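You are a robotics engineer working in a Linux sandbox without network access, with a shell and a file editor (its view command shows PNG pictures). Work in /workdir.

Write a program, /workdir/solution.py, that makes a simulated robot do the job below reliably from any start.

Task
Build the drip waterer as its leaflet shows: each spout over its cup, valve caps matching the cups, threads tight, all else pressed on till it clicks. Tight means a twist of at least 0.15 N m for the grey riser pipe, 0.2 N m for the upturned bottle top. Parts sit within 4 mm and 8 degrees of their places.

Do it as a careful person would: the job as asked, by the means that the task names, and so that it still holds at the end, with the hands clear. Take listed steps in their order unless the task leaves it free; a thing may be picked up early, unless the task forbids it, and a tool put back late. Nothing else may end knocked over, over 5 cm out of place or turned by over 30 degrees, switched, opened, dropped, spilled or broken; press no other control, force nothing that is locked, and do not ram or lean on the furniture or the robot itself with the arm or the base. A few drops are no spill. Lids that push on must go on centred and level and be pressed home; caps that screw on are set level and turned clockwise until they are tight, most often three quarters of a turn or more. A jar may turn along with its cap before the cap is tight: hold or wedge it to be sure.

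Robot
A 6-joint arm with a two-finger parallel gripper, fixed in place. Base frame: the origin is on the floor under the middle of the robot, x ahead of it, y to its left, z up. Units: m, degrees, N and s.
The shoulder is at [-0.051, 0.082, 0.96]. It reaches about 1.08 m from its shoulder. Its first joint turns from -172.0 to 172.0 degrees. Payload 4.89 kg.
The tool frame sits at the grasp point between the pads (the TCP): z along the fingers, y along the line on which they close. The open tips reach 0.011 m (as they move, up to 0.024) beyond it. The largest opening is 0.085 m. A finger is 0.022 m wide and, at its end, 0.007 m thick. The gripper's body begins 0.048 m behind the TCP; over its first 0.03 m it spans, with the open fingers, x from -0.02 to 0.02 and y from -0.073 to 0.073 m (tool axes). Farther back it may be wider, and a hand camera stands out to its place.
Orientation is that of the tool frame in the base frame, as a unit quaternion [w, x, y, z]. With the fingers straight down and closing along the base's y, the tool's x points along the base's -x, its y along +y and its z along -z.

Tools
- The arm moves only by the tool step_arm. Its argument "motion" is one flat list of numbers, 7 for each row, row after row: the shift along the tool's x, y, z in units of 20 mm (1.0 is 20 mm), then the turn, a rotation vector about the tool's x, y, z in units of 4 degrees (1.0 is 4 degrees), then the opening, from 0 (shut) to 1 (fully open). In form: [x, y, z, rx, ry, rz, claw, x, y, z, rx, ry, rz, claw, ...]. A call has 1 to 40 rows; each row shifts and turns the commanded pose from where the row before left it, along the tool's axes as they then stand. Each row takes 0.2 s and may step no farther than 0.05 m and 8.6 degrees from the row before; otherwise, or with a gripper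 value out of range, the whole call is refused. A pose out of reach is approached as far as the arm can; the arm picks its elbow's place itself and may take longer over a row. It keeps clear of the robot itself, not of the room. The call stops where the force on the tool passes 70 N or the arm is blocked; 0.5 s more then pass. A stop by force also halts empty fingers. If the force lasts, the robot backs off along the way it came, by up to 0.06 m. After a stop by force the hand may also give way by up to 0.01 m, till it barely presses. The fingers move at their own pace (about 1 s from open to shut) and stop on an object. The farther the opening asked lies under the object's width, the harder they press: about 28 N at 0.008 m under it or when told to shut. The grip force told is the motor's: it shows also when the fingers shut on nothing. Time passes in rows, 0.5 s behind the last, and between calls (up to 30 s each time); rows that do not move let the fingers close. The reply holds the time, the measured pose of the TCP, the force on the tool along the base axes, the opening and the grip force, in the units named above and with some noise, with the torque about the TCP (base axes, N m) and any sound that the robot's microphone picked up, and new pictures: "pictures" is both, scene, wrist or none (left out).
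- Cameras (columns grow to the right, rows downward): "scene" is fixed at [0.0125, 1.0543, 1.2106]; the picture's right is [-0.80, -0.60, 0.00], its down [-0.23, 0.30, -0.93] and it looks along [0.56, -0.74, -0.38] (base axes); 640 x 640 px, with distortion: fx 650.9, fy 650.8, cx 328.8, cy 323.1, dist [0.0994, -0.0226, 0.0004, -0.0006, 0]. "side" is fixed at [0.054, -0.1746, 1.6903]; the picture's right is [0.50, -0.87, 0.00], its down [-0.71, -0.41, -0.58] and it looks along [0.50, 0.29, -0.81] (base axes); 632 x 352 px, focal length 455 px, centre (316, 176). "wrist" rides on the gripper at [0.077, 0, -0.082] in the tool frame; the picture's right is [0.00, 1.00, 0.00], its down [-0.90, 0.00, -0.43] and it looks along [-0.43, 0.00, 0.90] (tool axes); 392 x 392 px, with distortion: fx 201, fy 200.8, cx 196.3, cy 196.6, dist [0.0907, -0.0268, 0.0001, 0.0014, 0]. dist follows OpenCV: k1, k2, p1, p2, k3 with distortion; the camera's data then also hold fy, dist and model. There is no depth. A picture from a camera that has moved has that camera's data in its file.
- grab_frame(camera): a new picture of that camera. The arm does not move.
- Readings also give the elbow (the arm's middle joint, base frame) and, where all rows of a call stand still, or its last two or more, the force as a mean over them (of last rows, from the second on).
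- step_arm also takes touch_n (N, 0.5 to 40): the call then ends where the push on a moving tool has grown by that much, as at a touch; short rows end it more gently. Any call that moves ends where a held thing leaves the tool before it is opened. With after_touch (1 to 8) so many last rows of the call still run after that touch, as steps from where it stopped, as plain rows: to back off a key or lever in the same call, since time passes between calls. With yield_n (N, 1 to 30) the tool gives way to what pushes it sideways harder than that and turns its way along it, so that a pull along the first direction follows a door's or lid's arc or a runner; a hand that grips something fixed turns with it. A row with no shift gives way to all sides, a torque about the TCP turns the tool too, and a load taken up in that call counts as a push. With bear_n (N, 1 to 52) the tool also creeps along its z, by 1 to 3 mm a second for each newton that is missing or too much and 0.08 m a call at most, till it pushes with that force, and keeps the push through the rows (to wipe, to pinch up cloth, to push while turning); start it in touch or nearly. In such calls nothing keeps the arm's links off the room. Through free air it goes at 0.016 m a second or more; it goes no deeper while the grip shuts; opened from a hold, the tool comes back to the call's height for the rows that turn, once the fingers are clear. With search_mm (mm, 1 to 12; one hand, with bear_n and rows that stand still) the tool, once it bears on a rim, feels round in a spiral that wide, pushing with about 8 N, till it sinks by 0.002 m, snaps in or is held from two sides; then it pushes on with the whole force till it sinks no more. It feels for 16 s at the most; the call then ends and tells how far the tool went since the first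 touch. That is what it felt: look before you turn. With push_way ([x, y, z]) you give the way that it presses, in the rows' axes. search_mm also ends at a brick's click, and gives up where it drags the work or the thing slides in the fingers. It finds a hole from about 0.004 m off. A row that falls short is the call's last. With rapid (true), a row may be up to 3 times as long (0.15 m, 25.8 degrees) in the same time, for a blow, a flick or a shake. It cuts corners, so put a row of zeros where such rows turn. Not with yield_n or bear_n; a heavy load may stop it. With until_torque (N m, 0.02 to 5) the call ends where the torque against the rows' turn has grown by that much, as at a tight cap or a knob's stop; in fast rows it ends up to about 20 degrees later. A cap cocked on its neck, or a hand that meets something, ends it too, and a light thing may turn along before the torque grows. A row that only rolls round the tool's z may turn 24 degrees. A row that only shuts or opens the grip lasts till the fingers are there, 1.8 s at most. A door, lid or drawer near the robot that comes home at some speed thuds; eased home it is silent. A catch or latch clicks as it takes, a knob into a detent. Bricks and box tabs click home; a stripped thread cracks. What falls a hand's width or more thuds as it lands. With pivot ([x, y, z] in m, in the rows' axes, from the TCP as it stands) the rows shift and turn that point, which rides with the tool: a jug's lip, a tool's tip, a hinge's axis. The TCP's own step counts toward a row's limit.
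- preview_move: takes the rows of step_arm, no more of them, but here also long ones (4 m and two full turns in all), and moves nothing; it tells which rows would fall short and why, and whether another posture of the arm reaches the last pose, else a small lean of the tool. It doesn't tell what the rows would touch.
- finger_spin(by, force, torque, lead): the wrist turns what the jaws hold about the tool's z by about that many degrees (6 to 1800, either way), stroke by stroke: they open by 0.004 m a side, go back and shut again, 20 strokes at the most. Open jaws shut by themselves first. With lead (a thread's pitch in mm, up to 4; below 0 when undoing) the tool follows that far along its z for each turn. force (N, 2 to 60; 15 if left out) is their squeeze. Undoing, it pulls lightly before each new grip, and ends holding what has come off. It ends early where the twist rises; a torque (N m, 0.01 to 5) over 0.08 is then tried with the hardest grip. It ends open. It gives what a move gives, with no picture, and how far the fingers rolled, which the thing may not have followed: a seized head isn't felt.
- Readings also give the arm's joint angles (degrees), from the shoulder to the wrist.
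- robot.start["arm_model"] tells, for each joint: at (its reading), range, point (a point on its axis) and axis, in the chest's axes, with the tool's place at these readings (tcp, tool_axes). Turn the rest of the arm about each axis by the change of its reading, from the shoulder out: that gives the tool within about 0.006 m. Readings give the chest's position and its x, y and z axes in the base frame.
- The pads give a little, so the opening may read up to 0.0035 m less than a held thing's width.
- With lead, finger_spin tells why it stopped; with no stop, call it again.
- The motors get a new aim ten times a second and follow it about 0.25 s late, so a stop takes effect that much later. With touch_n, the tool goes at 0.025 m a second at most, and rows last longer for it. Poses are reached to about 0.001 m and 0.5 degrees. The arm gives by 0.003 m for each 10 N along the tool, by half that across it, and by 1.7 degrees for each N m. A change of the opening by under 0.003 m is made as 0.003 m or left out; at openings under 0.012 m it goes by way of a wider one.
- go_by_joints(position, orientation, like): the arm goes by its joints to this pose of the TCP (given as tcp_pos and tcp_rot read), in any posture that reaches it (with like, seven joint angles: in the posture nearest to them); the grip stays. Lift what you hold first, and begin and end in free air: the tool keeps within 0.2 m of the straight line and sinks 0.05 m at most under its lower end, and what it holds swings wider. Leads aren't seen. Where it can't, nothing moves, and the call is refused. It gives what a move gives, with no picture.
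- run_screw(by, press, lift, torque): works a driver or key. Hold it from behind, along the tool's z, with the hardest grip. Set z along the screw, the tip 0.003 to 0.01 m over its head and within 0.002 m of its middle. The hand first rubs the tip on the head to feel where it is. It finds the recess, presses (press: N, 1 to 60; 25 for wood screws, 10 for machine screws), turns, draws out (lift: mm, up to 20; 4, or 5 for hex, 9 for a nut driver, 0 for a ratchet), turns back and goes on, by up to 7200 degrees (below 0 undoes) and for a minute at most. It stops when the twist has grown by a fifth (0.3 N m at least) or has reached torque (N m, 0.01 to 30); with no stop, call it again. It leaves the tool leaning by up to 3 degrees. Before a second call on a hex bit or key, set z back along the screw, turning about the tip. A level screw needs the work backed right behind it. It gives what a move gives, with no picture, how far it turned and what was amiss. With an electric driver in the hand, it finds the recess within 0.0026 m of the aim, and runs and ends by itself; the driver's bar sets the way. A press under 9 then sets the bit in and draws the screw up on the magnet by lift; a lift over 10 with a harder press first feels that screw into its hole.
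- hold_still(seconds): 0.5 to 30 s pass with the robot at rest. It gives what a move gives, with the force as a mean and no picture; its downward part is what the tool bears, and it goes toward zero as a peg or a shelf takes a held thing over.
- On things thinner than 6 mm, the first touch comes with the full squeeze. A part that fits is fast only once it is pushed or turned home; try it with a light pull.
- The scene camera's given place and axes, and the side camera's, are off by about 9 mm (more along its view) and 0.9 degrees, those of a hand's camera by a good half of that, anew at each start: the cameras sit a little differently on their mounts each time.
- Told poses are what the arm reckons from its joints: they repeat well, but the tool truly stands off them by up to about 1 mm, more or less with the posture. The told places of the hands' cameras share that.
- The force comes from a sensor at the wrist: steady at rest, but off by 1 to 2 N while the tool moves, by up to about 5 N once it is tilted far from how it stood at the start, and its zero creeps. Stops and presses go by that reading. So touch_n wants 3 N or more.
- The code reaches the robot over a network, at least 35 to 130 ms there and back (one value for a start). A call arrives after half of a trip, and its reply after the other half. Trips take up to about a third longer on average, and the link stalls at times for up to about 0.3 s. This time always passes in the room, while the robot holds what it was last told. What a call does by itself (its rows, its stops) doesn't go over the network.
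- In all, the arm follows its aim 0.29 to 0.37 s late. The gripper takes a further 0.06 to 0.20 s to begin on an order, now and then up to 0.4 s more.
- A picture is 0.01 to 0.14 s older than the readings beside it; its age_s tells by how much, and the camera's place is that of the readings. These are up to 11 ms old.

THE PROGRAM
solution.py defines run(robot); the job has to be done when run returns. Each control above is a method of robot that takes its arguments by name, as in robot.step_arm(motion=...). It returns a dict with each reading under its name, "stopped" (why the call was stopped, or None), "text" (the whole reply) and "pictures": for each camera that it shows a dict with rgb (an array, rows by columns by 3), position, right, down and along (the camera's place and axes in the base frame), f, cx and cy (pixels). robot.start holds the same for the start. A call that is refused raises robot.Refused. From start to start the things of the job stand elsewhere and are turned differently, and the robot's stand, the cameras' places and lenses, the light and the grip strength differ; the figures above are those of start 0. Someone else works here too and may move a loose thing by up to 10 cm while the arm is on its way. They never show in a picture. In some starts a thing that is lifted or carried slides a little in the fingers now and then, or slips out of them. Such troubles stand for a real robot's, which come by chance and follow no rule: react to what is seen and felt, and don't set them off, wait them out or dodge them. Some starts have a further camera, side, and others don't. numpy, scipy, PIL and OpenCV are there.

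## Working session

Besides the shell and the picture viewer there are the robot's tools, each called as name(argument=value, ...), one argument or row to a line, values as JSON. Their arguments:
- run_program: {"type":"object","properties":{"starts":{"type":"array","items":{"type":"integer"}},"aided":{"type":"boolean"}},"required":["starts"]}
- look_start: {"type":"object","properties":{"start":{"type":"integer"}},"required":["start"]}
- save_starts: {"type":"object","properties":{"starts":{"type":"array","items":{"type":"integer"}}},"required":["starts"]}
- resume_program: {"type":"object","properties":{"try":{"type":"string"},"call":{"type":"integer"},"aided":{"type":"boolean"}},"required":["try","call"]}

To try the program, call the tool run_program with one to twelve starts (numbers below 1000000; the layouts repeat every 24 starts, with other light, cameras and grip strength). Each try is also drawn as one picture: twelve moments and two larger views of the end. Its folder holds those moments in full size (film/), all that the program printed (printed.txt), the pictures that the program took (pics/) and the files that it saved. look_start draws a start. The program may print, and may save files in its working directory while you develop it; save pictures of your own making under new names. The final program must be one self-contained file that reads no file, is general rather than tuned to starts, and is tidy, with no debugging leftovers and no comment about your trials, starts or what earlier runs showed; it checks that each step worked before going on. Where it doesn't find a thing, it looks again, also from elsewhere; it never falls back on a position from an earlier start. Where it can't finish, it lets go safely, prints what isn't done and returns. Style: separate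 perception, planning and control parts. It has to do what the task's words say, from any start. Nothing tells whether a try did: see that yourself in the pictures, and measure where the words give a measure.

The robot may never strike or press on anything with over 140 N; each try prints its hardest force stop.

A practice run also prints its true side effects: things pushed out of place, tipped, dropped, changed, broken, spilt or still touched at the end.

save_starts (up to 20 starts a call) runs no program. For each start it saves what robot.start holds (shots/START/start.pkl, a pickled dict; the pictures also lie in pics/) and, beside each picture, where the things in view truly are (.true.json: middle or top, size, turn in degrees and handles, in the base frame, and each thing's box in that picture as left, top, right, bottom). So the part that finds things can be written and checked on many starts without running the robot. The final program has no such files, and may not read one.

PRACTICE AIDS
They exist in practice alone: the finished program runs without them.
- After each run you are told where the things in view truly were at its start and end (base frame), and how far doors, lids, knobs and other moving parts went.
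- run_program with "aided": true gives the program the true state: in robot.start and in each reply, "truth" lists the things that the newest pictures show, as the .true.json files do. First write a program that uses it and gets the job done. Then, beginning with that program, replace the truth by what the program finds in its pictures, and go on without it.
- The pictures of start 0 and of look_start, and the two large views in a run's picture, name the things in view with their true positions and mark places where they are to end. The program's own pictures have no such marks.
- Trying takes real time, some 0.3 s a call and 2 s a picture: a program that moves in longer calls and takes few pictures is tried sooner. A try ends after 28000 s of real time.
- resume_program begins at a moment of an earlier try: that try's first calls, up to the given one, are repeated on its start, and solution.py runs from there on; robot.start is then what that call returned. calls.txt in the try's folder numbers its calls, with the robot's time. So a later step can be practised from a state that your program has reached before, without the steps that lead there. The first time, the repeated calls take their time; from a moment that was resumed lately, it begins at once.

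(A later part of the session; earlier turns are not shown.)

run_program(
  starts=[180,181,182,183,184,185,186,187,188,189,190,191],
)

```text
start 180: the program ran to its end; ended at 1246 s after 631 calls; force stops 0; side effects: none; picture: runs/043_start180/film.png
truly, at the start (base frame, m): slate waterer base middle [0.699, 0.242, 0.749], turned -93.0 degrees; red succulent cup middle [0.524, 0.025, 0.757], turned 116.0 degrees; orange strainer middle [0.542, 0.581, 0.74], turned 128.0 degrees; blue succulent cup middle [0.571, -0.127, 0.757], turned 129.0 degrees; white succulent cup middle [0.5, 0.466, 0.757], turned -151.0 degrees; yellow succulent cup middle [0.65, 0.578, 0.757], turned -62.0 degrees; blue valve cap middle [0.791, 0.486, 0.73], turned -76.0 degrees; yellow valve cap middle [0.481, 0.305, 0.73], turned 129.0 degrees; copper spout middle [0.849, -0.089, 0.787], turned 177.0 degrees; copper spout middle [0.789, -0.086, 0.787], turned 177.0 degrees; copper spout middle [0.909, -0.092, 0.787], turned 177.0 degrees; white valve cap middle [0.55, 0.268, 0.73], turned 59.0 degrees; copper spout middle [0.969, -0.095, 0.787], turned 177.0 degrees; black drain cap middle [0.554, 0.361, 0.73], turned 140.0 degrees; grey riser pipe middle [0.653, 0.492, 0.735], turned 174.0 degrees; red valve cap middle [0.54, 0.109, 0.73], turned 77.0 degrees
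truly, at the end (base frame, m): slate waterer base middle [0.699, 0.243, 0.749], turned -93.0 degrees; red succulent cup middle [0.655, 0.336, 0.775], turned -151.0 degrees; orange strainer middle [0.765, 0.404, 0.87], turned 107.0 degrees; blue succulent cup middle [0.646, 0.186, 0.775], turned -150.0 degrees; white succulent cup middle [0.643, 0.112, 0.775], turned -152.0 degrees; yellow succulent cup middle [0.652, 0.262, 0.775], turned -155.0 degrees; blue valve cap middle [0.752, 0.185, 0.775], turned -62.0 degrees; yellow valve cap middle [0.756, 0.259, 0.775], turned 118.0 degrees; copper spout middle [0.69, 0.264, 0.82], turned -94.0 degrees; copper spout middle [0.694, 0.338, 0.82], turned -93.0 degrees; copper spout middle [0.685, 0.189, 0.82], turned -94.0 degrees; white valve cap middle [0.747, 0.11, 0.775], turned 36.0 degrees; copper spout middle [0.681, 0.113, 0.82], turned -93.0 degrees; black drain cap middle [0.745, 0.062, 0.774], turned 117.0 degrees; grey riser pipe middle [0.765, 0.404, 0.819], turned -58.0 degrees; red valve cap middle [0.761, 0.334, 0.775], turned 90.0 degrees
The waterer is built.

start 181: the program ran to its end; ended at 1196 s after 611 calls; force stops 0; side effects: none; picture: runs/043_start181/film.png
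truly, at the start (base frame, m): slate waterer base middle [0.613, 0.295, 0.749], turned -91.0 degrees; red succulent cup middle [0.437, 0.051, 0.757], turned 147.0 degrees; orange strainer middle [0.493, 0.633, 0.74], turned -151.0 degrees; blue succulent cup middle [0.436, -0.16, 0.757], turned 136.0 degrees; white succulent cup middle [0.348, 0.413, 0.757], turned -113.0 degrees; yellow succulent cup middle [0.382, 0.613, 0.757], turned -162.0 degrees; blue valve cap middle [0.439, 0.413, 0.73], turned -94.0 degrees; yellow valve cap middle [0.573, 0.052, 0.73], turned -62.0 degrees; copper spout middle [0.62, -0.079, 0.787], turned -178.0 degrees; copper spout middle [0.56, -0.081, 0.787], turned -178.0 degrees; copper spout middle [0.68, -0.078, 0.787], turned -178.0 degrees; white valve cap middle [0.383, 0.21, 0.73], turned 82.0 degrees; copper spout middle [0.74, -0.076, 0.787], turned -178.0 degrees; black drain cap middle [0.46, 0.229, 0.73], turned 105.0 degrees; grey riser pipe middle [0.464, 0.321, 0.735], turned 80.0 degrees; red valve cap middle [0.47, 0.179, 0.73], turned 71.0 degrees
truly, at the end (base frame, m): slate waterer base middle [0.613, 0.295, 0.749], turned -91.0 degrees; red succulent cup middle [0.565, 0.386, 0.775], turned -149.0 degrees; orange strainer middle [0.672, 0.459, 0.87], turned -172.0 degrees; blue succulent cup middle [0.562, 0.236, 0.775], turned -149.0 degrees; white succulent cup middle [0.561, 0.161, 0.775], turned -150.0 degrees; yellow succulent cup middle [0.564, 0.311, 0.775], turned -150.0 degrees; blue valve cap middle [0.668, 0.239, 0.775], turned -112.0 degrees; yellow valve cap middle [0.67, 0.314, 0.775], turned -35.0 degrees; copper spout middle [0.602, 0.24, 0.82], turned -91.0 degrees; copper spout middle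 [0.6, 0.165, 0.82], turned -91.0 degrees; copper spout middle [0.603, 0.315, 0.82], turned -91.0 degrees; white valve cap middle [0.667, 0.164, 0.775], turned 62.0 degrees; copper spout middle [0.604, 0.39, 0.82], turned -91.0 degrees; black drain cap middle [0.666, 0.116, 0.774], turned 50.0 degrees; grey riser pipe middle [0.672, 0.459, 0.819], turned -175.0 degrees; red valve cap middle [0.671, 0.389, 0.775], turned 98.0 degrees
The waterer is built.

start 182: the program ran to its end; ended at 1276 s after 654 calls; force stops 0; side effects: none; picture: runs/043_start182/film.png
truly, at the start (base frame, m): slate waterer base middle [0.708, 0.233, 0.749], turned -88.0 degrees; red succulent cup middle [0.561, 0.066, 0.757], turned -58.0 degrees; orange strainer middle [0.577, 0.516, 0.74], turned 65.0 degrees; blue succulent cup middle [0.562, -0.07, 0.757], turned 150.0 degrees; white succulent cup middle [0.462, 0.168, 0.757], turned -84.0 degrees; yellow succulent cup middle [0.567, 0.699, 0.757], turned -33.0 degrees; blue valve cap middle [0.507, 0.471, 0.73], turned 37.0 degrees; yellow valve cap middle [0.838, 0.135, 0.73], turned 72.0 degrees; copper spout middle [0.762, -0.126, 0.787], turned -162.0 degrees; copper spout middle [0.705, -0.145, 0.787], turned -162.0 degrees; copper spout middle [0.819, -0.107, 0.787], turned -162.0 degrees; white valve cap middle [0.588, 0.208, 0.73], turned 27.0 degrees; copper spout middle [0.876, -0.088, 0.787], turned -162.0 degrees; black drain cap middle [0.53, 0.224, 0.73], turned -4.0 degrees; grey riser pipe middle [0.479, 0.342, 0.735], turned 130.0 degrees; red valve cap middle [0.586, 0.288, 0.73], turned 156.0 degrees
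truly, at the end (base frame, m): slate waterer base middle [0.708, 0.232, 0.749], turned -88.0 degrees; red succulent cup middle [0.655, 0.322, 0.775], turned -152.0 degrees; orange strainer middle [0.757, 0.399, 0.87], turned 61.0 degrees; blue succulent cup middle [0.661, 0.171, 0.775], turned -146.0 degrees; white succulent cup middle [0.662, 0.097, 0.775], turned -150.0 degrees; yellow succulent cup middle [0.658, 0.247, 0.775], turned -149.0 degrees; blue valve cap middle [0.765, 0.179, 0.775], turned 10.0 degrees; yellow valve cap middle [0.763, 0.254, 0.775], turned 92.0 degrees; copper spout middle [0.699, 0.177, 0.82], turned -88.0 degrees; copper spout middle [0.701, 0.102, 0.82], turned -87.0 degrees; copper spout middle [0.696, 0.252, 0.82], turned -89.0 degrees; white valve cap middle [0.768, 0.104, 0.775], turned 15.0 degrees; copper spout middle [0.694, 0.327, 0.82], turned -87.0 degrees; black drain cap middle [0.77, 0.056, 0.774], turned -15.0 degrees; grey riser pipe middle [0.758, 0.399, 0.819], turned 166.0 degrees; red valve cap middle [0.76, 0.329, 0.775], turned 150.0 degrees
The waterer is built.

start 183: the program ran to its end; ended at 1196 s after 617 calls; force stops 0; side effects: none; picture: runs/043_start183/film.png
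truly, at the start (base frame, m): slate waterer base middle [0.655, 0.32, 0.749], turned -93.0 degrees; red succulent cup middle [0.474, 0.113, 0.757], turned 81.0 degrees; orange strainer middle [0.4, 0.742, 0.74], turned -58.0 degrees; blue succulent cup middle [0.885, 0.274, 0.757], turned -5.0 degrees; white succulent cup middle [0.5, 0.588, 0.757], turned 0.0 degrees; yellow succulent cup middle [0.616, 0.578, 0.757], turned 94.0 degrees; blue valve cap middle [0.449, 0.408, 0.73], turned 150.0 degrees; yellow valve cap middle [0.503, 0.484, 0.73], turned 171.0 degrees; copper spout middle [0.662, -0.004, 0.787], turned -174.0 degrees; copper spout middle [0.602, -0.011, 0.787], turned -174.0 degrees; copper spout middle [0.721, 0.003, 0.787], turned -174.0 degrees; white valve cap middle [0.495, 0.365, 0.73], turned 92.0 degrees; copper spout middle [0.781, 0.01, 0.787], turned -174.0 degrees; black drain cap middle [0.856, 0.339, 0.73], turned -27.0 degrees; grey riser pipe middle [0.595, 0.836, 0.735], turned -118.0 degrees; red valve cap middle [0.453, 0.713, 0.73], turned 151.0 degrees
truly, at the end (base frame, m): slate waterer base middle [0.655, 0.32, 0.749], turned -93.0 degrees; red succulent cup middle [0.61, 0.412, 0.775], turned -151.0 degrees; orange strainer middle [0.719, 0.482, 0.87], turned -97.0 degrees; blue succulent cup middle [0.602, 0.263, 0.775], turned -155.0 degrees; white succulent cup middle [0.599, 0.188, 0.775], turned -149.0 degrees; yellow succulent cup middle [0.607, 0.336, 0.775], turned -151.0 degrees; blue valve cap middle [0.709, 0.262, 0.775], turned 127.0 degrees; yellow valve cap middle [0.712, 0.337, 0.775], turned 148.0 degrees; copper spout middle [0.642, 0.266, 0.82], turned -94.0 degrees; copper spout middle [0.638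, 0.19, 0.82], turned -93.0 degrees; copper spout middle [0.646, 0.341, 0.82], turned -94.0 degrees; white valve cap middle [0.705, 0.187, 0.775], turned 59.0 degrees; copper spout middle [0.649, 0.415, 0.82], turned -93.0 degrees; black drain cap middle [0.703, 0.139, 0.774], turned -44.0 degrees; grey riser pipe middle [0.719, 0.482, 0.819], turned -48.0 degrees; red valve cap middle [0.716, 0.412, 0.775], turned 132.0 degrees
The waterer is built.

start 184: the program ran to its end; ended at 1226 s after 616 calls; force stops 0; side effects: none; picture: runs/043_start184/film.png
truly, at the start (base frame, m): slate waterer base middle [0.562, 0.215, 0.749], turned -90.0 degrees; red succulent cup middle [0.775, 0.091, 0.757], turned 52.0 degrees; orange strainer middle [0.492, 0.729, 0.74], turned -52.0 degrees; blue succulent cup middle [0.407, -0.017, 0.757], turned -160.0 degrees; white succulent cup middle [0.456, 0.527, 0.757], turned -133.0 degrees; yellow succulent cup middle [0.349, 0.606, 0.757], turned -88.0 degrees; blue valve cap middle [0.431, 0.323, 0.73], turned -103.0 degrees; yellow valve cap middle [0.416, 0.094, 0.73], turned 69.0 degrees; copper spout middle [0.615, -0.104, 0.787], turned -173.0 degrees; copper spout middle [0.556, -0.112, 0.787], turned -173.0 degrees; copper spout middle [0.675, -0.097, 0.787], turned -173.0 degrees; white valve cap middle [0.31, 0.445, 0.73], turned -19.0 degrees; copper spout middle [0.734, -0.089, 0.787], turned -173.0 degrees; black drain cap middle [0.325, -0.045, 0.73], turned -70.0 degrees; grey riser pipe middle [0.416, 0.412, 0.735], turned -102.0 degrees; red valve cap middle [0.322, 0.38, 0.73], turned -136.0 degrees
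truly, at the end (base frame, m): slate waterer base middle [0.563, 0.216, 0.749], turned -90.0 degrees; red succulent cup middle [0.514, 0.306, 0.775], turned -148.0 degrees; orange strainer middle [0.618, 0.38, 0.87], turned -72.0 degrees; blue succulent cup middle [0.513, 0.156, 0.775], turned -152.0 degrees; white succulent cup middle [0.515, 0.081, 0.775], turned -149.0 degrees; yellow succulent cup middle [0.513, 0.231, 0.775], turned -149.0 degrees; blue valve cap middle [0.619, 0.161, 0.775], turned -92.0 degrees; yellow valve cap middle [0.619, 0.236, 0.775], turned 87.0 degrees; copper spout middle [0.552, 0.16, 0.82], turned -90.0 degrees; copper spout middle [0.552, 0.085, 0.82], turned -90.0 degrees; copper spout middle [0.552, 0.236, 0.82], turned -90.0 degrees; white valve cap middle [0.619, 0.086, 0.775], turned -69.0 degrees; copper spout middle [0.552, 0.311, 0.82], turned -90.0 degrees; black drain cap middle [0.619, 0.038, 0.774], turned -57.0 degrees; grey riser pipe middle [0.618, 0.381, 0.819], turned -37.0 degrees; red valve cap middle [0.618, 0.311, 0.775], turned -165.0 degrees
The waterer is built.

start 185: the program ran to its end; ended at 3494 s after 1487 calls; force stops 0; side effects: none; picture: runs/043_start185/film.png
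truly, at the start (base frame, m): slate waterer base middle [0.564, 0.295, 0.749], turned -92.0 degrees; red succulent cup middle [0.392, 0.275, 0.757], turned 160.0 degrees; orange strainer middle [0.464, 0.533, 0.74], turned -3.0 degrees; blue succulent cup middle [0.411, 0.041, 0.757], turned -124.0 degrees; white succulent cup middle [0.385, 0.529, 0.757], turned -147.0 degrees; yellow succulent cup middle [0.478, 0.795, 0.757], turned 112.0 degrees; blue valve cap middle [0.32, 0.674, 0.73], turned 106.0 degrees; yellow valve cap middle [0.317, 0.191, 0.73], turned -29.0 degrees; copper spout middle [0.592, -0.051, 0.787], turned -170.0 degrees; copper spout middle [0.533, -0.061, 0.787], turned -170.0 degrees; copper spout middle [0.651, -0.04, 0.787], turned -170.0 degrees; white valve cap middle [0.31, 0.13, 0.73], turned 102.0 degrees; copper spout middle [0.711, -0.03, 0.787], turned -170.0 degrees; black drain cap middle [0.757, 0.268, 0.73], turned -101.0 degrees; grey riser pipe middle [0.594, 0.805, 0.735], turned 158.0 degrees; red valve cap middle [0.515, 0.575, 0.73], turned 103.0 degrees
truly, at the end (base frame, m): slate waterer base middle [0.564, 0.295, 0.749], turned -92.0 degrees; red succulent cup middle [0.518, 0.387, 0.775], turned -150.0 degrees; orange strainer middle [0.626, 0.457, 0.87], turned -27.0 degrees; blue succulent cup middle [0.513, 0.237, 0.775], turned -151.0 degrees; white succulent cup middle [0.508, 0.163, 0.775], turned -152.0 degrees; yellow succulent cup middle [0.355, 0.524, 0.742], turned 151.0 degrees; blue valve cap middle [0.618, 0.238, 0.775], turned 56.0 degrees; yellow valve cap middle [0.621, 0.313, 0.775], turned -21.0 degrees; copper spout middle [0.554, 0.315, 0.82], turned -92.0 degrees; copper spout middle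 [0.551, 0.241, 0.82], turned -92.0 degrees; copper spout middle [0.557, 0.39, 0.82], turned -92.0 degrees; white valve cap middle [0.615, 0.163, 0.775], turned 95.0 degrees; copper spout middle [0.549, 0.165, 0.82], turned -91.0 degrees; black drain cap middle [0.613, 0.115, 0.774], turned -119.0 degrees; grey riser pipe middle [0.626, 0.458, 0.819], turned 121.0 degrees; red valve cap middle [0.623, 0.388, 0.775], turned 133.0 degrees
yellow cup: it slipped out of the fingers
yellow cup: the fingers did not get hold of it
yellow cup: the fingers did not get hold of it
yellow cup: the fingers did not get hold of it
yellow cup: the fingers did not get hold of it
red cup's spout: it slipped out of the fingers
red cup's spout: the arm finds no way there
yellow cup: it can't be stood up
yellow cup: it can't be stood up
yellow cup: it can't be stood up
yellow cup: it can't be stood up
yellow cup: it can't be stood up
Not done: yellow cup

start 186: the program ran to its end; ended at 1254 s after 636 calls; force stops 0; side effects: none; picture: runs/043_start186/film.png
truly, at the start (base frame, m): slate waterer base middle [0.552, 0.406, 0.749], turned -86.0 degrees; red succulent cup middle [0.354, 0.432, 0.757], turned 125.0 degrees; orange strainer middle [0.649, 0.636, 0.74], turned 89.0 degrees; blue succulent cup middle [0.333, 0.108, 0.757], turned -112.0 degrees; white succulent cup middle [0.391, 0.704, 0.757], turned 141.0 degrees; yellow succulent cup middle [0.496, 0.681, 0.757], turned -177.0 degrees; blue valve cap middle [0.352, 0.601, 0.73], turned 45.0 degrees; yellow valve cap middle [0.42, 0.127, 0.73], turned -19.0 degrees; copper spout middle [0.657, 0.03, 0.787], turned -151.0 degrees; copper spout middle [0.604, 0.001, 0.787], turned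 -151.0 degrees; copper spout middle [0.709, 0.059, 0.787], turned -151.0 degrees; white valve cap middle [0.396, 0.202, 0.73], turned 141.0 degrees; copper spout middle [0.761, 0.089, 0.787], turned -151.0 degrees; black drain cap middle [0.424, 0.423, 0.73], turned -17.0 degrees; grey riser pipe middle [0.54, 0.837, 0.735], turned 43.0 degrees; red valve cap middle [0.345, 0.513, 0.73], turned -141.0 degrees
truly, at the end (base frame, m): slate waterer base middle [0.553, 0.406, 0.749], turned -86.0 degrees; red succulent cup middle [0.497, 0.493, 0.775], turned -144.0 degrees; orange strainer middle [0.598, 0.575, 0.87], turned 22.0 degrees; blue succulent cup middle [0.508, 0.343, 0.775], turned -147.0 degrees; white succulent cup middle [0.513, 0.269, 0.775], turned -144.0 degrees; yellow succulent cup middle [0.501, 0.418, 0.775], turned -146.0 degrees; blue valve cap middle [0.612, 0.355, 0.776], turned 18.0 degrees; yellow valve cap middle [0.607, 0.43, 0.775], turned 12.0 degrees; copper spout middle [0.541, 0.426, 0.82], turned -86.0 degrees; copper spout middle [0.536, 0.5, 0.82], turned -85.0 degrees; copper spout middle [0.546, 0.35, 0.82], turned -84.0 degrees; white valve cap middle [0.617, 0.28, 0.775], turned 144.0 degrees; copper spout middle [0.551, 0.276, 0.82], turned -87.0 degrees; black drain cap middle [0.62, 0.232, 0.774], turned -43.0 degrees; grey riser pipe middle [0.598, 0.575, 0.819], turned 150.0 degrees; red valve cap middle [0.602, 0.505, 0.775], turned -153.0 degrees
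The waterer is built.

start 187: the program ran to its end; ended at 1382 s after 669 calls; force stops 0; side effects: none; picture: runs/043_start187/film.png
truly, at the start (base frame, m): slate waterer base middle [0.523, 0.38, 0.749], turned -90.0 degrees; red succulent cup middle [0.34, 0.245, 0.757], turned -25.0 degrees; orange strainer middle [0.408, 0.698, 0.728], turned -141.0 degrees; blue succulent cup middle [0.309, 0.031, 0.757], turned -133.0 degrees; white succulent cup middle [0.382, 0.655, 0.757], turned -138.0 degrees; yellow succulent cup middle [0.493, 0.915, 0.757], turned 148.0 degrees; blue valve cap middle [0.349, 0.528, 0.73], turned 19.0 degrees; yellow valve cap middle [0.332, 0.424, 0.73], turned -32.0 degrees; copper spout middle [0.558, 0.024, 0.787], turned -173.0 degrees; copper spout middle [0.499, 0.017, 0.787], turned -173.0 degrees; copper spout middle [0.618, 0.031, 0.787], turned -173.0 degrees; white valve cap middle [0.272, 0.423, 0.73], turned -59.0 degrees; copper spout middle [0.678, 0.039, 0.787], turned -173.0 degrees; black drain cap middle [0.415, 0.447, 0.73], turned -98.0 degrees; grey riser pipe middle [0.334, 0.83, 0.735], turned -177.0 degrees; red valve cap middle [0.34, 0.751, 0.73], turned 162.0 degrees
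truly, at the end (base frame, m): slate waterer base middle [0.523, 0.38, 0.749], turned -90.0 degrees; red succulent cup middle [0.473, 0.471, 0.775], turned -152.0 degrees; orange strainer middle [0.579, 0.544, 0.87], turned 45.0 degrees; blue succulent cup middle [0.472, 0.321, 0.775], turned -152.0 degrees; white succulent cup middle [0.471, 0.245, 0.775], turned -149.0 degrees; yellow succulent cup middle [0.474, 0.396, 0.775], turned -148.0 degrees; blue valve cap middle [0.578, 0.325, 0.775], turned -11.0 degrees; yellow valve cap middle [0.579, 0.4, 0.775], turned -51.0 degrees; copper spout middle [0.512, 0.325, 0.82], turned -90.0 degrees; copper spout middle [0.511, 0.25, 0.82], turned -89.0 degrees; copper spout middle [0.512, 0.4, 0.82], turned -89.0 degrees; white valve cap middle [0.578, 0.25, 0.775], turned -93.0 degrees; copper spout middle [0.512, 0.475, 0.82], turned -90.0 degrees; black drain cap middle [0.578, 0.202, 0.774], turned -50.0 degrees; grey riser pipe middle [0.579, 0.545, 0.819], turned -41.0 degrees; red valve cap middle [0.579, 0.475, 0.775], turned 176.0 degrees
red cup: it is no longer where it was
The waterer is built.

start 188: the program ran to its end; ended at 1658 s after 919 calls; force stops 0; side effects: none; picture: runs/043_start188/film.png
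truly, at the start (base frame, m): slate waterer base middle [0.612, 0.348, 0.749], turned -178.0 degrees; red succulent cup middle [0.327, 0.436, 0.757], turned 75.0 degrees; orange strainer middle [0.397, 0.594, 0.74], turned 77.0 degrees; blue succulent cup middle [0.397, -0.037, 0.757], turned -163.0 degrees; white succulent cup middle [0.33, 0.554, 0.757], turned -66.0 degrees; yellow succulent cup middle [0.39, 0.896, 0.757], turned 16.0 degrees; blue valve cap middle [0.544, 0.584, 0.73], turned 26.0 degrees; yellow valve cap middle [0.498, 0.588, 0.73], turned -15.0 degrees; copper spout middle [0.588, 0.106, 0.787], turned -164.0 degrees; copper spout middle [0.53, 0.089, 0.787], turned -164.0 degrees; copper spout middle [0.645, 0.123, 0.787], turned -164.0 degrees; white valve cap middle [0.259, 0.703, 0.73], turned -128.0 degrees; copper spout middle [0.703, 0.14, 0.787], turned -164.0 degrees; black drain cap middle [0.274, 0.084, 0.73], turned 89.0 degrees; grey riser pipe middle [0.42, 0.806, 0.735], turned 7.0 degrees; red valve cap middle [0.318, 0.35, 0.73], turned 55.0 degrees
truly, at the end (base frame, m): slate waterer base middle [0.574, 0.345, 0.749], turned -179.0 degrees; red succulent cup middle [0.663, 0.396, 0.775], turned 120.0 degrees; orange strainer middle [0.741, 0.293, 0.87], turned 42.0 degrees; blue succulent cup middle [0.513, 0.393, 0.775], turned 121.0 degrees; white succulent cup middle [0.438, 0.392, 0.775], turned 121.0 degrees; yellow succulent cup middle [0.589, 0.395, 0.775], turned 120.0 degrees; blue valve cap middle [0.521, 0.288, 0.775], turned 29.0 degrees; yellow valve cap middle [0.596, 0.289, 0.775], turned -2.0 degrees; copper spout middle [0.594, 0.356, 0.82], turned -178.0 degrees; copper spout middle [0.669,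 0.358, 0.82], turned -178.0 degrees; copper spout middle [0.519, 0.354, 0.82], turned -179.0 degrees; white valve cap middle [0.446, 0.286, 0.775], turned -151.0 degrees; copper spout middle [0.444, 0.352, 0.82], turned -179.0 degrees; black drain cap middle [0.398, 0.285, 0.774], turned 20.0 degrees; grey riser pipe middle [0.741, 0.293, 0.819], turned -141.0 degrees; red valve cap middle [0.671, 0.291, 0.775], turned 68.0 degrees
white cup's spout: the fingers met something
bottle top: it is no longer where it was
The waterer is built.

start 189: the program ran to its end; ended at 1458 s after 732 calls; force stops 0; side effects: none; picture: runs/043_start189/film.png
truly, at the start (base frame, m): slate waterer base middle [0.555, 0.35, 0.749], turned -90.0 degrees; red succulent cup middle [0.348, 0.159, 0.757], turned 12.0 degrees; orange strainer middle [0.532, 0.774, 0.74], turned -139.0 degrees; blue succulent cup middle [0.36, -0.045, 0.757], turned 172.0 degrees; white succulent cup middle [0.402, 0.589, 0.757], turned -149.0 degrees; yellow succulent cup middle [0.513, 0.648, 0.757], turned -109.0 degrees; blue valve cap middle [0.348, 0.27, 0.73], turned 57.0 degrees; yellow valve cap middle [0.444, 0.28, 0.73], turned 99.0 degrees; copper spout middle [0.606, -0.015, 0.787], turned 177.0 degrees; copper spout middle [0.546, -0.012, 0.787], turned 177.0 degrees; copper spout middle [0.665, -0.019, 0.787], turned 177.0 degrees; white valve cap middle [0.376, 0.513, 0.73], turned -31.0 degrees; copper spout middle [0.725, -0.022, 0.787], turned 177.0 degrees; black drain cap middle [0.693, 0.216, 0.73], turned 135.0 degrees; grey riser pipe middle [0.387, 0.447, 0.735], turned 4.0 degrees; red valve cap middle [0.393, 0.678, 0.73], turned -71.0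 degrees
truly, at the end (base frame, m): slate waterer base middle [0.555, 0.35, 0.749], turned -90.0 degrees; red succulent cup middle [0.505, 0.441, 0.775], turned -154.0 degrees; orange strainer middle [0.611, 0.515, 0.87], turned -162.0 degrees; blue succulent cup middle [0.505, 0.291, 0.775], turned -150.0 degrees; white succulent cup middle [0.504, 0.216, 0.775], turned -150.0 degrees; yellow succulent cup middle [0.504, 0.366, 0.775], turned -152.0 degrees; blue valve cap middle [0.611, 0.295, 0.775], turned 43.0 degrees; yellow valve cap middle [0.611, 0.37, 0.775], turned -52.0 degrees; copper spout middle [0.544, 0.296, 0.82], turned -91.0 degrees; copper spout middle [0.544, 0.22, 0.82], turned -90.0 degrees; copper spout middle [0.545, 0.37, 0.82], turned -90.0 degrees; white valve cap middle [0.611, 0.22, 0.775], turned -63.0 degrees; copper spout middle [0.545, 0.445, 0.82], turned -90.0 degrees; black drain cap middle [0.611, 0.172, 0.774], turned 118.0 degrees; grey riser pipe middle [0.612, 0.515, 0.819], turned -168.0 degrees; red valve cap middle [0.612, 0.445, 0.775], turned -101.0 degrees
red cup: it is not to be seen in its place
red cup: it is not to be seen in its place
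The waterer is built.

start 190: the program ran to its end; ended at 1283 s after 650 calls; force stops 0; side effects: none; picture: runs/043_start190/film.png
truly, at the start (base frame, m): slate waterer base middle [0.506, 0.422, 0.749], turned -90.0 degrees; red succulent cup middle [0.321, 0.176, 0.757], turned -64.0 degrees; orange strainer middle [0.626, 0.369, 0.74], turned 98.0 degrees; blue succulent cup middle [0.387, 0.066, 0.757], turned -100.0 degrees; white succulent cup middle [0.281, 0.589, 0.757], turned -153.0 degrees; yellow succulent cup middle [0.398, 0.68, 0.757], turned 102.0 degrees; blue valve cap middle [0.322, 0.356, 0.73], turned -38.0 degrees; yellow valve cap middle [0.332, 0.283, 0.73], turned -161.0 degrees; copper spout middle [0.54, 0.074, 0.787], turned 171.0 degrees; copper spout middle [0.48, 0.083, 0.787], turned 171.0 degrees; copper spout middle [0.599, 0.065, 0.787], turned 171.0 degrees; white valve cap middle [0.467, 0.676, 0.73], turned 138.0 degrees; copper spout middle [0.658, 0.056, 0.787], turned 171.0 degrees; black drain cap middle [0.397, 0.143, 0.73], turned 148.0 degrees; grey riser pipe middle [0.375, 0.891, 0.735], turned 27.0 degrees; red valve cap middle [0.386, 0.472, 0.73], turned 161.0 degrees
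truly, at the end (base frame, m): slate waterer base middle [0.506, 0.422, 0.749], turned -90.0 degrees; red succulent cup middle [0.456, 0.513, 0.775], turned -151.0 degrees; orange strainer middle [0.563, 0.587, 0.87], turned 107.0 degrees; blue succulent cup middle [0.456, 0.362, 0.775], turned -150.0 degrees; white succulent cup middle [0.456, 0.288, 0.775], turned -150.0 degrees; yellow succulent cup middle [0.456, 0.437, 0.775], turned -148.0 degrees; blue valve cap middle [0.562, 0.367, 0.775], turned -40.0 degrees; yellow valve cap middle [0.562, 0.442, 0.775], turned -165.0 degrees; copper spout middle [0.495, 0.368, 0.82], turned -92.0 degrees; copper spout middle [0.495, 0.291, 0.82], turned -89.0 degrees; copper spout middle [0.495, 0.441, 0.82], turned -89.0 degrees; white valve cap middle [0.562, 0.292, 0.775], turned 111.0 degrees; copper spout middle [0.496, 0.517, 0.82], turned -90.0 degrees; black drain cap middle [0.561, 0.244, 0.774], turned 148.0 degrees; grey riser pipe middle [0.562, 0.587, 0.819], turned -173.0 degrees; red valve cap middle [0.562, 0.517, 0.775], turned 176.0 degrees
The waterer is built.

start 191: the program ran to its end; ended at 1325 s after 637 calls; force stops 0; side effects: none; picture: runs/043_start191/film.png
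truly, at the start (base frame, m): slate waterer base middle [0.723, 0.199, 0.749], turned -177.0 degrees; red succulent cup middle [0.474, 0.038, 0.757], turned 12.0 degrees; orange strainer middle [0.512, 0.526, 0.728], turned 74.0 degrees; blue succulent cup middle [0.46, -0.062, 0.757], turned 147.0 degrees; white succulent cup middle [0.442, 0.557, 0.757], turned -141.0 degrees; yellow succulent cup middle [0.519, 0.41, 0.757], turned -26.0 degrees; blue valve cap middle [0.721, 0.449, 0.73], turned 98.0 degrees; yellow valve cap middle [0.801, 0.077, 0.73], turned 128.0 degrees; copper spout middle [0.667, -0.051, 0.787], turned -179.0 degrees; copper spout middle [0.607, -0.052, 0.787], turned -179.0 degrees; copper spout middle [0.727, -0.05, 0.787], turned -179.0 degrees; white valve cap middle [0.517, 0.502, 0.73], turned -8.0 degrees; copper spout middle [0.787, -0.049, 0.787], turned -179.0 degrees; black drain cap middle [0.697, 0.324, 0.73], turned 35.0 degrees; grey riser pipe middle [0.638, 0.427, 0.735], turned 103.0 degrees; red valve cap middle [0.507, 0.634, 0.73], turned -162.0 degrees
truly, at the end (base frame, m): slate waterer base middle [0.686, 0.198, 0.749], turned -178.0 degrees; red succulent cup middle [0.775, 0.25, 0.775], turned 122.0 degrees; orange strainer middle [0.852, 0.147, 0.87], turned -111.0 degrees; blue succulent cup middle [0.625, 0.245, 0.775], turned 123.0 degrees; white succulent cup middle [0.55, 0.244, 0.775], turned 119.0 degrees; yellow succulent cup middle [0.7, 0.248, 0.775], turned 121.0 degrees; blue valve cap middle [0.632, 0.14, 0.775], turned 24.0 degrees; yellow valve cap middle [0.707, 0.142, 0.775], turned 100.0 degrees; copper spout middle [0.63, 0.207, 0.82], turned -178.0 degrees; copper spout middle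 [0.555, 0.204, 0.82], turned -178.0 degrees; copper spout middle [0.705, 0.209, 0.82], turned -177.0 degrees; white valve cap middle [0.557, 0.137, 0.775], turned -156.0 degrees; copper spout middle [0.78, 0.211, 0.82], turned -178.0 degrees; black drain cap middle [0.51, 0.136, 0.774], turned 89.0 degrees; grey riser pipe middle [0.852, 0.147, 0.819], turned -148.0 degrees; red valve cap middle [0.782, 0.145, 0.775], turned 50.0 degrees
The waterer is built.
```

View /workdir/runs/043_start185/film.png

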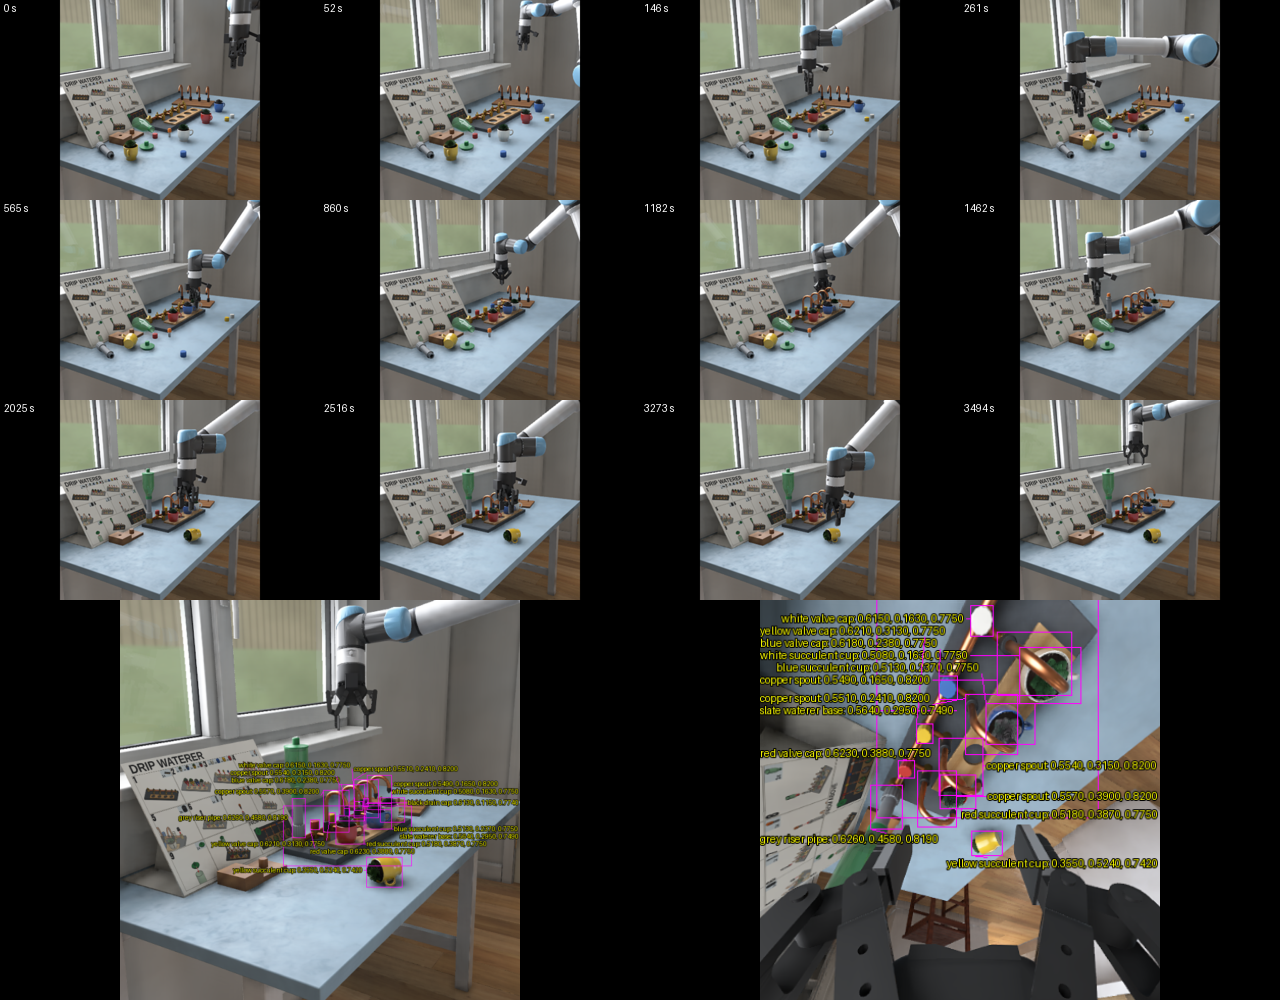

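```bash
cd /workdir && sed -n 1,200p runs/043_start185/calls.txt | cut -c1-170
```

```text
1 0.9 s step_arm
2 2.2 s step_arm
3 2.4 s preview_move
4 5.1 s step_arm
5 5.2 s grab_frame
6 5.3 s preview_move
7 7.8 s step_arm
8 7.9 s grab_frame
9 8.1 s preview_move
10 10.6 s step_arm
11 10.7 s grab_frame
12 10.8 s preview_move
13 13.3 s step_arm
14 13.4 s grab_frame
15 14.1 s preview_move
16 16.0 s step_arm
17 16.1 s grab_frame
18 16.2 s preview_move
19 19.8 s step_arm
20 19.9 s grab_frame
21 20.0 s preview_move
22 23.6 s step_arm
23 23.7 s grab_frame
24 23.8 s preview_move
25 27.3 s step_arm
26 27.4 s grab_frame
27 27.6 s preview_move
28 30.7 s step_arm
29 30.8 s grab_frame
30 30.9 s preview_move
31 33.6 s step_arm
32 33.8 s grab_frame
33 33.9 s preview_move
34 36.6 s step_arm
35 36.9 s grab_frame
36 37.0 s preview_move
37 40.6 s step_arm
38 40.7 s grab_frame
39 40.8 s preview_move
40 44.3 s step_arm
41 44.4 s grab_frame
42 44.6 s preview_move
43 47.9 s step_arm
44 48.0 s grab_frame
45 51.5 s preview_move
46 56.6 s step_arm
47 56.7 s grab_frame
48 56.9 s preview_move
49 60.2 s step_arm
50 60.3 s grab_frame
51 60.4 s preview_move
52 64.0 s step_arm
53 64.1 s grab_frame
54 64.2 s preview_move
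55 67.3 s step_arm
56 67.5 s grab_frame
57 67.6 s preview_move
58 71.1 s step_arm
59 71.3 s grab_frame
60 71.4 s preview_move
61 74.7 s step_arm
62 74.8 s grab_frame
63 90.0 s preview_move
64 96.5 s step_arm
65 96.7 s grab_frame
66 96.9 s preview_move
67 101.8 s step_arm
68 101.9 s grab_frame
69 102.1 s preview_move
70 105.0 s step_arm
71 105.1 s grab_frame
72 105.9 s preview_move
73 109.6 s step_arm
74 109.7 s grab_frame
75 110.9 s step_arm
76 114.2 s step_arm
77 116.1 s step_arm
78 117.4 s step_arm
79 117.7 s preview_move
80 122.2 s step_arm
81 122.3 s grab_frame
82 123.6 s step_arm
83 129.6 s step_arm
84 130.9 s step_arm
85 133.0 s step_arm
86 133.1 s preview_move
87 137.3 s step_arm
88 137.4 s grab_frame
89 137.6 s preview_move
90 142.5 s step_arm
91 142.6 s grab_frame
92 142.8 s preview_move
93 145.7 s step_arm
94 145.9 s grab_frame
95 146.2 s preview_move
96 150.7 s step_arm
97 150.8 s grab_frame
98 151.0 s preview_move
99 155.9 s step_arm
100 156.0 s grab_frame
101 156.2 s preview_move
102 159.1 s step_arm
103 159.2 s grab_frame
104 160.1 s preview_move
105 164.2 s step_arm
106 164.4 s grab_frame
107 165.6 s step_arm
108 168.9 s step_arm
109 171.0 s step_arm
110 172.3 s step_arm
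111 173.2 s preview_move
112 175.5 s step_arm
113 177.2 s step_arm
114 179.1 s step_arm
115 179.3 s preview_move
116 181.0 s step_arm
117 181.1 s grab_frame
118 181.3 s preview_move
119 186.2 s step_arm
120 186.3 s grab_frame
121 186.6 s preview_move
122 189.5 s step_arm
123 189.6 s grab_frame
124 193.6 s preview_move
125 196.7 s step_arm
126 196.8 s grab_frame
127 197.0 s preview_move
128 202.1 s step_arm
129 202.2 s grab_frame
130 202.3 s preview_move
131 205.2 s step_arm
132 205.4 s grab_frame
133 232.6 s preview_move
134 238.9 s step_arm
135 239.0 s grab_frame
136 240.2 s step_arm
137 243.5 s step_arm
138 245.6 s step_arm
139 246.7 s step_arm
140 248.6 s step_arm
141 248.8 s preview_move
142 252.5 s step_arm
143 252.6 s grab_frame
144 252.8 s preview_move
145 257.8 s step_arm
146 257.9 s grab_frame
147 258.2 s preview_move
148 261.1 s step_arm
149 261.2 s grab_frame
150 261.8 s preview_move
151 265.1 s step_arm
152 265.3 s grab_frame
153 265.4 s preview_move
154 268.5 s step_arm
155 268.6 s grab_frame
156 268.8 s preview_move
157 272.3 s step_arm
158 272.4 s grab_frame
159 272.6 s preview_move
160 276.1 s step_arm
161 276.2 s grab_frame
162 276.4 s preview_move
163 279.9 s step_arm
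164 280.0 s grab_frame
165 280.1 s preview_move
166 283.0 s step_arm
167 283.1 s grab_frame
168 283.3 s preview_move
169 286.8 s step_arm
170 286.9 s grab_frame
171 287.0 s preview_move
172 290.6 s step_arm
173 290.7 s grab_frame
174 290.8 s preview_move
175 294.3 s step_arm
176 294.4 s grab_frame
177 294.6 s preview_move
178 297.5 s step_arm
179 297.6 s grab_frame
180 313.8 s preview_move
181 316.7 s step_arm
182 316.8 s grab_frame
183 317.0 s preview_move
184 321.9 s step_arm
185 322.1 s grab_frame
186 322.2 s preview_move
187 325.2 s step_arm
188 325.3 s grab_frame
189 348.1 s preview_move
190 352.0 s step_arm
191 352.1 s grab_frame
192 353.3 s step_arm
193 356.4 s step_arm
194 358.5 s step_arm
195 359.6 s step_arm
196 361.6 s step_arm
197 361.8 s preview_move
198 367.5 s step_arm
199 367.6 s grab_frame
200 367.8 s preview_move
```

```bash
cd /workdir && wc -l src/* && cat src/i_job.py
```

```text
   202 src/a2_shapes.py
   104 src/a_geometry.py
   148 src/b_models.py
   106 src/c_arm.py
   187 src/d_view.py
   260 src/e_perceive.py
   349 src/e_scene.py
   348 src/f_plan.py
    86 src/g_control.py
   404 src/h_skills.py
   212 src/i_job.py
  2406 total


# ======================================================================================
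# The job
# ======================================================================================

ROUNDS, ATTEMPTS, MOST_TIME = 2, 5, 12000
MOST_DRAG = 0.043


class Job:
    """Puts the parts on the base, one by one in the leaflet's order."""

    def __init__(self, robot):
        self.scene, self.arm = Scene(), Arm(robot)
        self.planner = Planner(self.scene)
        self.hand = Hand(self.arm, self.planner)
        self.scout = Scout(self.hand)
        self.doubted = np.eye(4)

    def make_room(self, origin):
        """Draws the base a little way out from under the window sill if the riser is cramped there."""
        base = self.scene.base
        way = np.array([origin[0] - MOST_DRAG - base.centre[0], 0, 0])
        if self.scene.sill_gap < 0.07 and way[0] < -0.005:
            _, (tool, grasp) = self.hand.reach_one_of(
                self.planner.base_grips(), lambda option: [option[1][0] @ shift(z=-BACK_OFF), option[1][1].opening])
            seen = self.scout.still_there(base, self.scout.look()) is not None
            if seen:
                self.hand.drag(base, tool, grasp.width, way)
            self.scout.locate(base)
            DEBUG("dragged", base.centre - origin, self.scene.sill_gap, ERR(base, base.pose))
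            if not seen or base.centre[0] > origin[0] - MOST_DRAG + 0.01:
                raise Trouble("the base is still under the sill")

    def take(self, part, goal):
        """Takes hold of the part with a grasp that suits the goal. A last glance may call that off, once per place."""
        _, grasp = self.hand.reach_one_of(
            self.planner.transfers(part, part.pose, goal),
            lambda option: [part.pose @ option[1].tool @ shift(z=-BACK_OFF), option[1].opening])
        DEBUG("grasp", grasp.key, grasp.bearing)
        pose = self.scout.still_there(part, self.scout.look())
        if pose is not None:
            part.pose = pose
        elif apart(part.kind, part.pose, self.doubted) > 0.003:
            self.doubted = part.pose
            raise Trouble("it is no longer where it was")
        self.hand.close_on(part, part.pose @ grasp.tool, grasp.width)
        SNAP(self.scout)
        part.clicked = False
        self.arm.sounds.clear()

    def set_down(self, part, goal, joint):
        """Brings the held part to a pose on the table, or on the base wherever that now is, and lowers it there."""
        hand, base = self.hand, self.scene.base
        place, height = inverse(base.pose) @ goal, joint.entry + 0.014

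        def hover():
            settings = self.planner.settings(part, base.pose @ place, hand.hold, hand.width + RELEASE)
            return hand.reach_one_of(settings, lambda option: [raised(option[1], height)])[1]

        for tries in (7, 14, 21):
            tool = hover()
            if joint is not ON_TABLE:
                view = self.scout.look()
                seen = self.scout.still_there(base, view)
                if seen is None and tries == 7:
                    self.scout.locate(base)
                    continue
                if self.scout.notices_slide(view):
                    tool = hover()
                tool = tool if seen is None else seen @ inverse(base.pose) @ tool
            if hand.lower(tool, joint, tries):
                return
            hand.rise(height)
        raise Trouble("it does not slide onto its seat")

    def carry(self, part, goal, joint):
        """Picks the part up and leaves it at the goal; a spout that is seen to be held true is pushed home at once."""
        self.take(part, goal)
        self.hand.lift_off()
        self.set_down(part, goal, joint)
        if joint is part.joint and part.beneath and "thud" in self.arm.sounds:
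            raise Trouble("something fell from under it")
        if joint is part.joint and joint.fixing == "push" and faces_camera(self.hand.hold):
            self.hand.push_home()
        self.hand.let_go()
        part.clicked = self.arm.clicked and joint is not ON_TABLE

    def restand(self, part):
        """Moves the part to where it can be taken anew for its goal."""
        pose, joint = next(self.planner.stopovers(part), (None, None))
        if pose is None:
            raise Trouble("there is no way to take it")
        DEBUG("stopover", part.name, pose[:3, 2:].T.round(3).tolist())
        self.carry(part, pose, joint)
        self.scout.locate(part)

    def seat(self, part):
        """Gets the part onto its seat, by way of stopovers if it can't go straight there."""
        for other in self.planner.in_the_way(part):
            self.scout.locate(other)
            if next(self.planner.stopovers(other), None):
                self.restand(other)
        for _ in range(5):
            goal = self.scene.goal(part)
            if is_handy(part, part.pose) and self.planner.transfer_cost(part, part.pose, goal) < np.inf:
                return self.carry(part, goal, part.joint)
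            self.restand(part)
            if self.scene.is_seated(part, part.pose):
                return
        raise Trouble("it can't be stood up")

    def push_on(self, part):
        """Takes a spout anew on its stem and turns it true before pushing it home, for it sticks as it clicks."""
        self.scout.locate(part)
        if not self.scene.is_seated(part, part.pose):
            raise Trouble("it does not stand on its stem")
        goal = raised(self.scene.goal(part), LOOSE_SPOUT[2, 3])
        self.take(part, goal)
        self.hand.go(goal @ inverse(self.hand.hold), step=0.004)
        self.hand.push_home()
        self.hand.let_go()

    def choose_spout(self, part):
        """The spouts are all alike, so this one trades places with the loose one that should go next."""
        loose = [other for other in self.scene.parts if other.kind is SPOUT and not other.fixed and not other.clicked]
        if part in loose:
            part.trade_with(min(loose, key=lambda other: self.planner.spout_rank(other, self.scene.goal(part))))

    def make_sure_of(self, part):
        """Puts a part in anew if a mishap has thrown it out of its place."""
        if not self.scout.confirms(part, self.scout.inspect(part, part.pose)):
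            part.fixed = False
            self.install(part)

    def install(self, part):
        hand, fixing = self.hand, part.joint.fixing
        self.choose_spout(part)
        self.scout.locate(part)
        if part.in_vain % 3 == 2 and not self.scene.is_seated(part, part.pose):
            self.scout.look_elsewhere(part)
        if not self.scene.is_seated(part, part.pose):
            if part.beneath and part.failures:
                self.make_sure_of(part.beneath)
            self.seat(part)
        if fixing in ("press", "push") and not part.clicked:
            (hand.press if fixing == "press" else self.push_on)(part)
            part.clicked = self.arm.clicked
            if not part.clicked:
                raise Trouble("it does not click")
        if fixing == "screw":
            hand.screw(part, self.scene.goal(part))
        part.pose = self.scene.goal(part)
        if not self.scout.sees_in_place(part):
            raise Trouble("it is not to be seen in its place")
        part.fixed = True

    def put_aside(self, part):
        """Lowers the held part onto a free spot of the table, or else onto whatever is beneath it."""
        hand = self.hand
        with contextlib.suppress(Trouble):
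            hand.lift()
            for pose in self.planner.resting_places(part):
                if next(self.planner.settings(part, pose, hand.hold, hand.width + RELEASE), None):
                    return self.set_down(part, pose, ON_TABLE)
        if hand.part is not None:
            hand.feel(raised(self.arm.aim, self.scene.level - part.centre[2]), ON_TABLE.force, step=0.004)

    def recover(self):
        """Frees the hand and draws it back."""
            if self.hand.part is not None:
                self.put_aside(self.hand.part)
            if self.arm.asked == 0 and self.arm.opening > 0.002:
                self.hand.release(self.arm.opening + RELEASE)
            self.hand.back_off()

    def attempt(self, name, step, part=None):
        """Tries a step till it works, a few times at most; tells whether it did."""
        for _ in range(ATTEMPTS):
            if self.arm.reading["time_s"] > MOST_TIME:
                break
            try:
                DEBUG("=====", name)
                step()
                return True
            except Exception as trouble:
                DEBUG(traceback.format_exc()) if not isinstance(trouble, Trouble) else None
                print(f"{name}: {trouble}")
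                if part is not None:
                    part.failures, part.in_vain = part.failures + 1, part.in_vain + 1
                self.recover()
        return False

    def run(self):
        parts = self.scene.parts
        if self.attempt("survey", self.scout.survey):
            self.attempt("making room", functools.partial(self.make_room, self.scene.base.centre))
            for _ in range(ROUNDS):
                for part in parts:
                    if not part.fixed and (part.beneath is None or part.beneath.fixed):
                        self.attempt(part.name, functools.partial(self.install, part), part)
                self.attempt("review", self.scout.review)
                if all(part.fixed for part in parts):
                    return print("The waterer is built.")
        print("Not done: " + ", ".join(part.name for part in parts if not part.fixed))


def run(robot):
    Job(robot).run()
```

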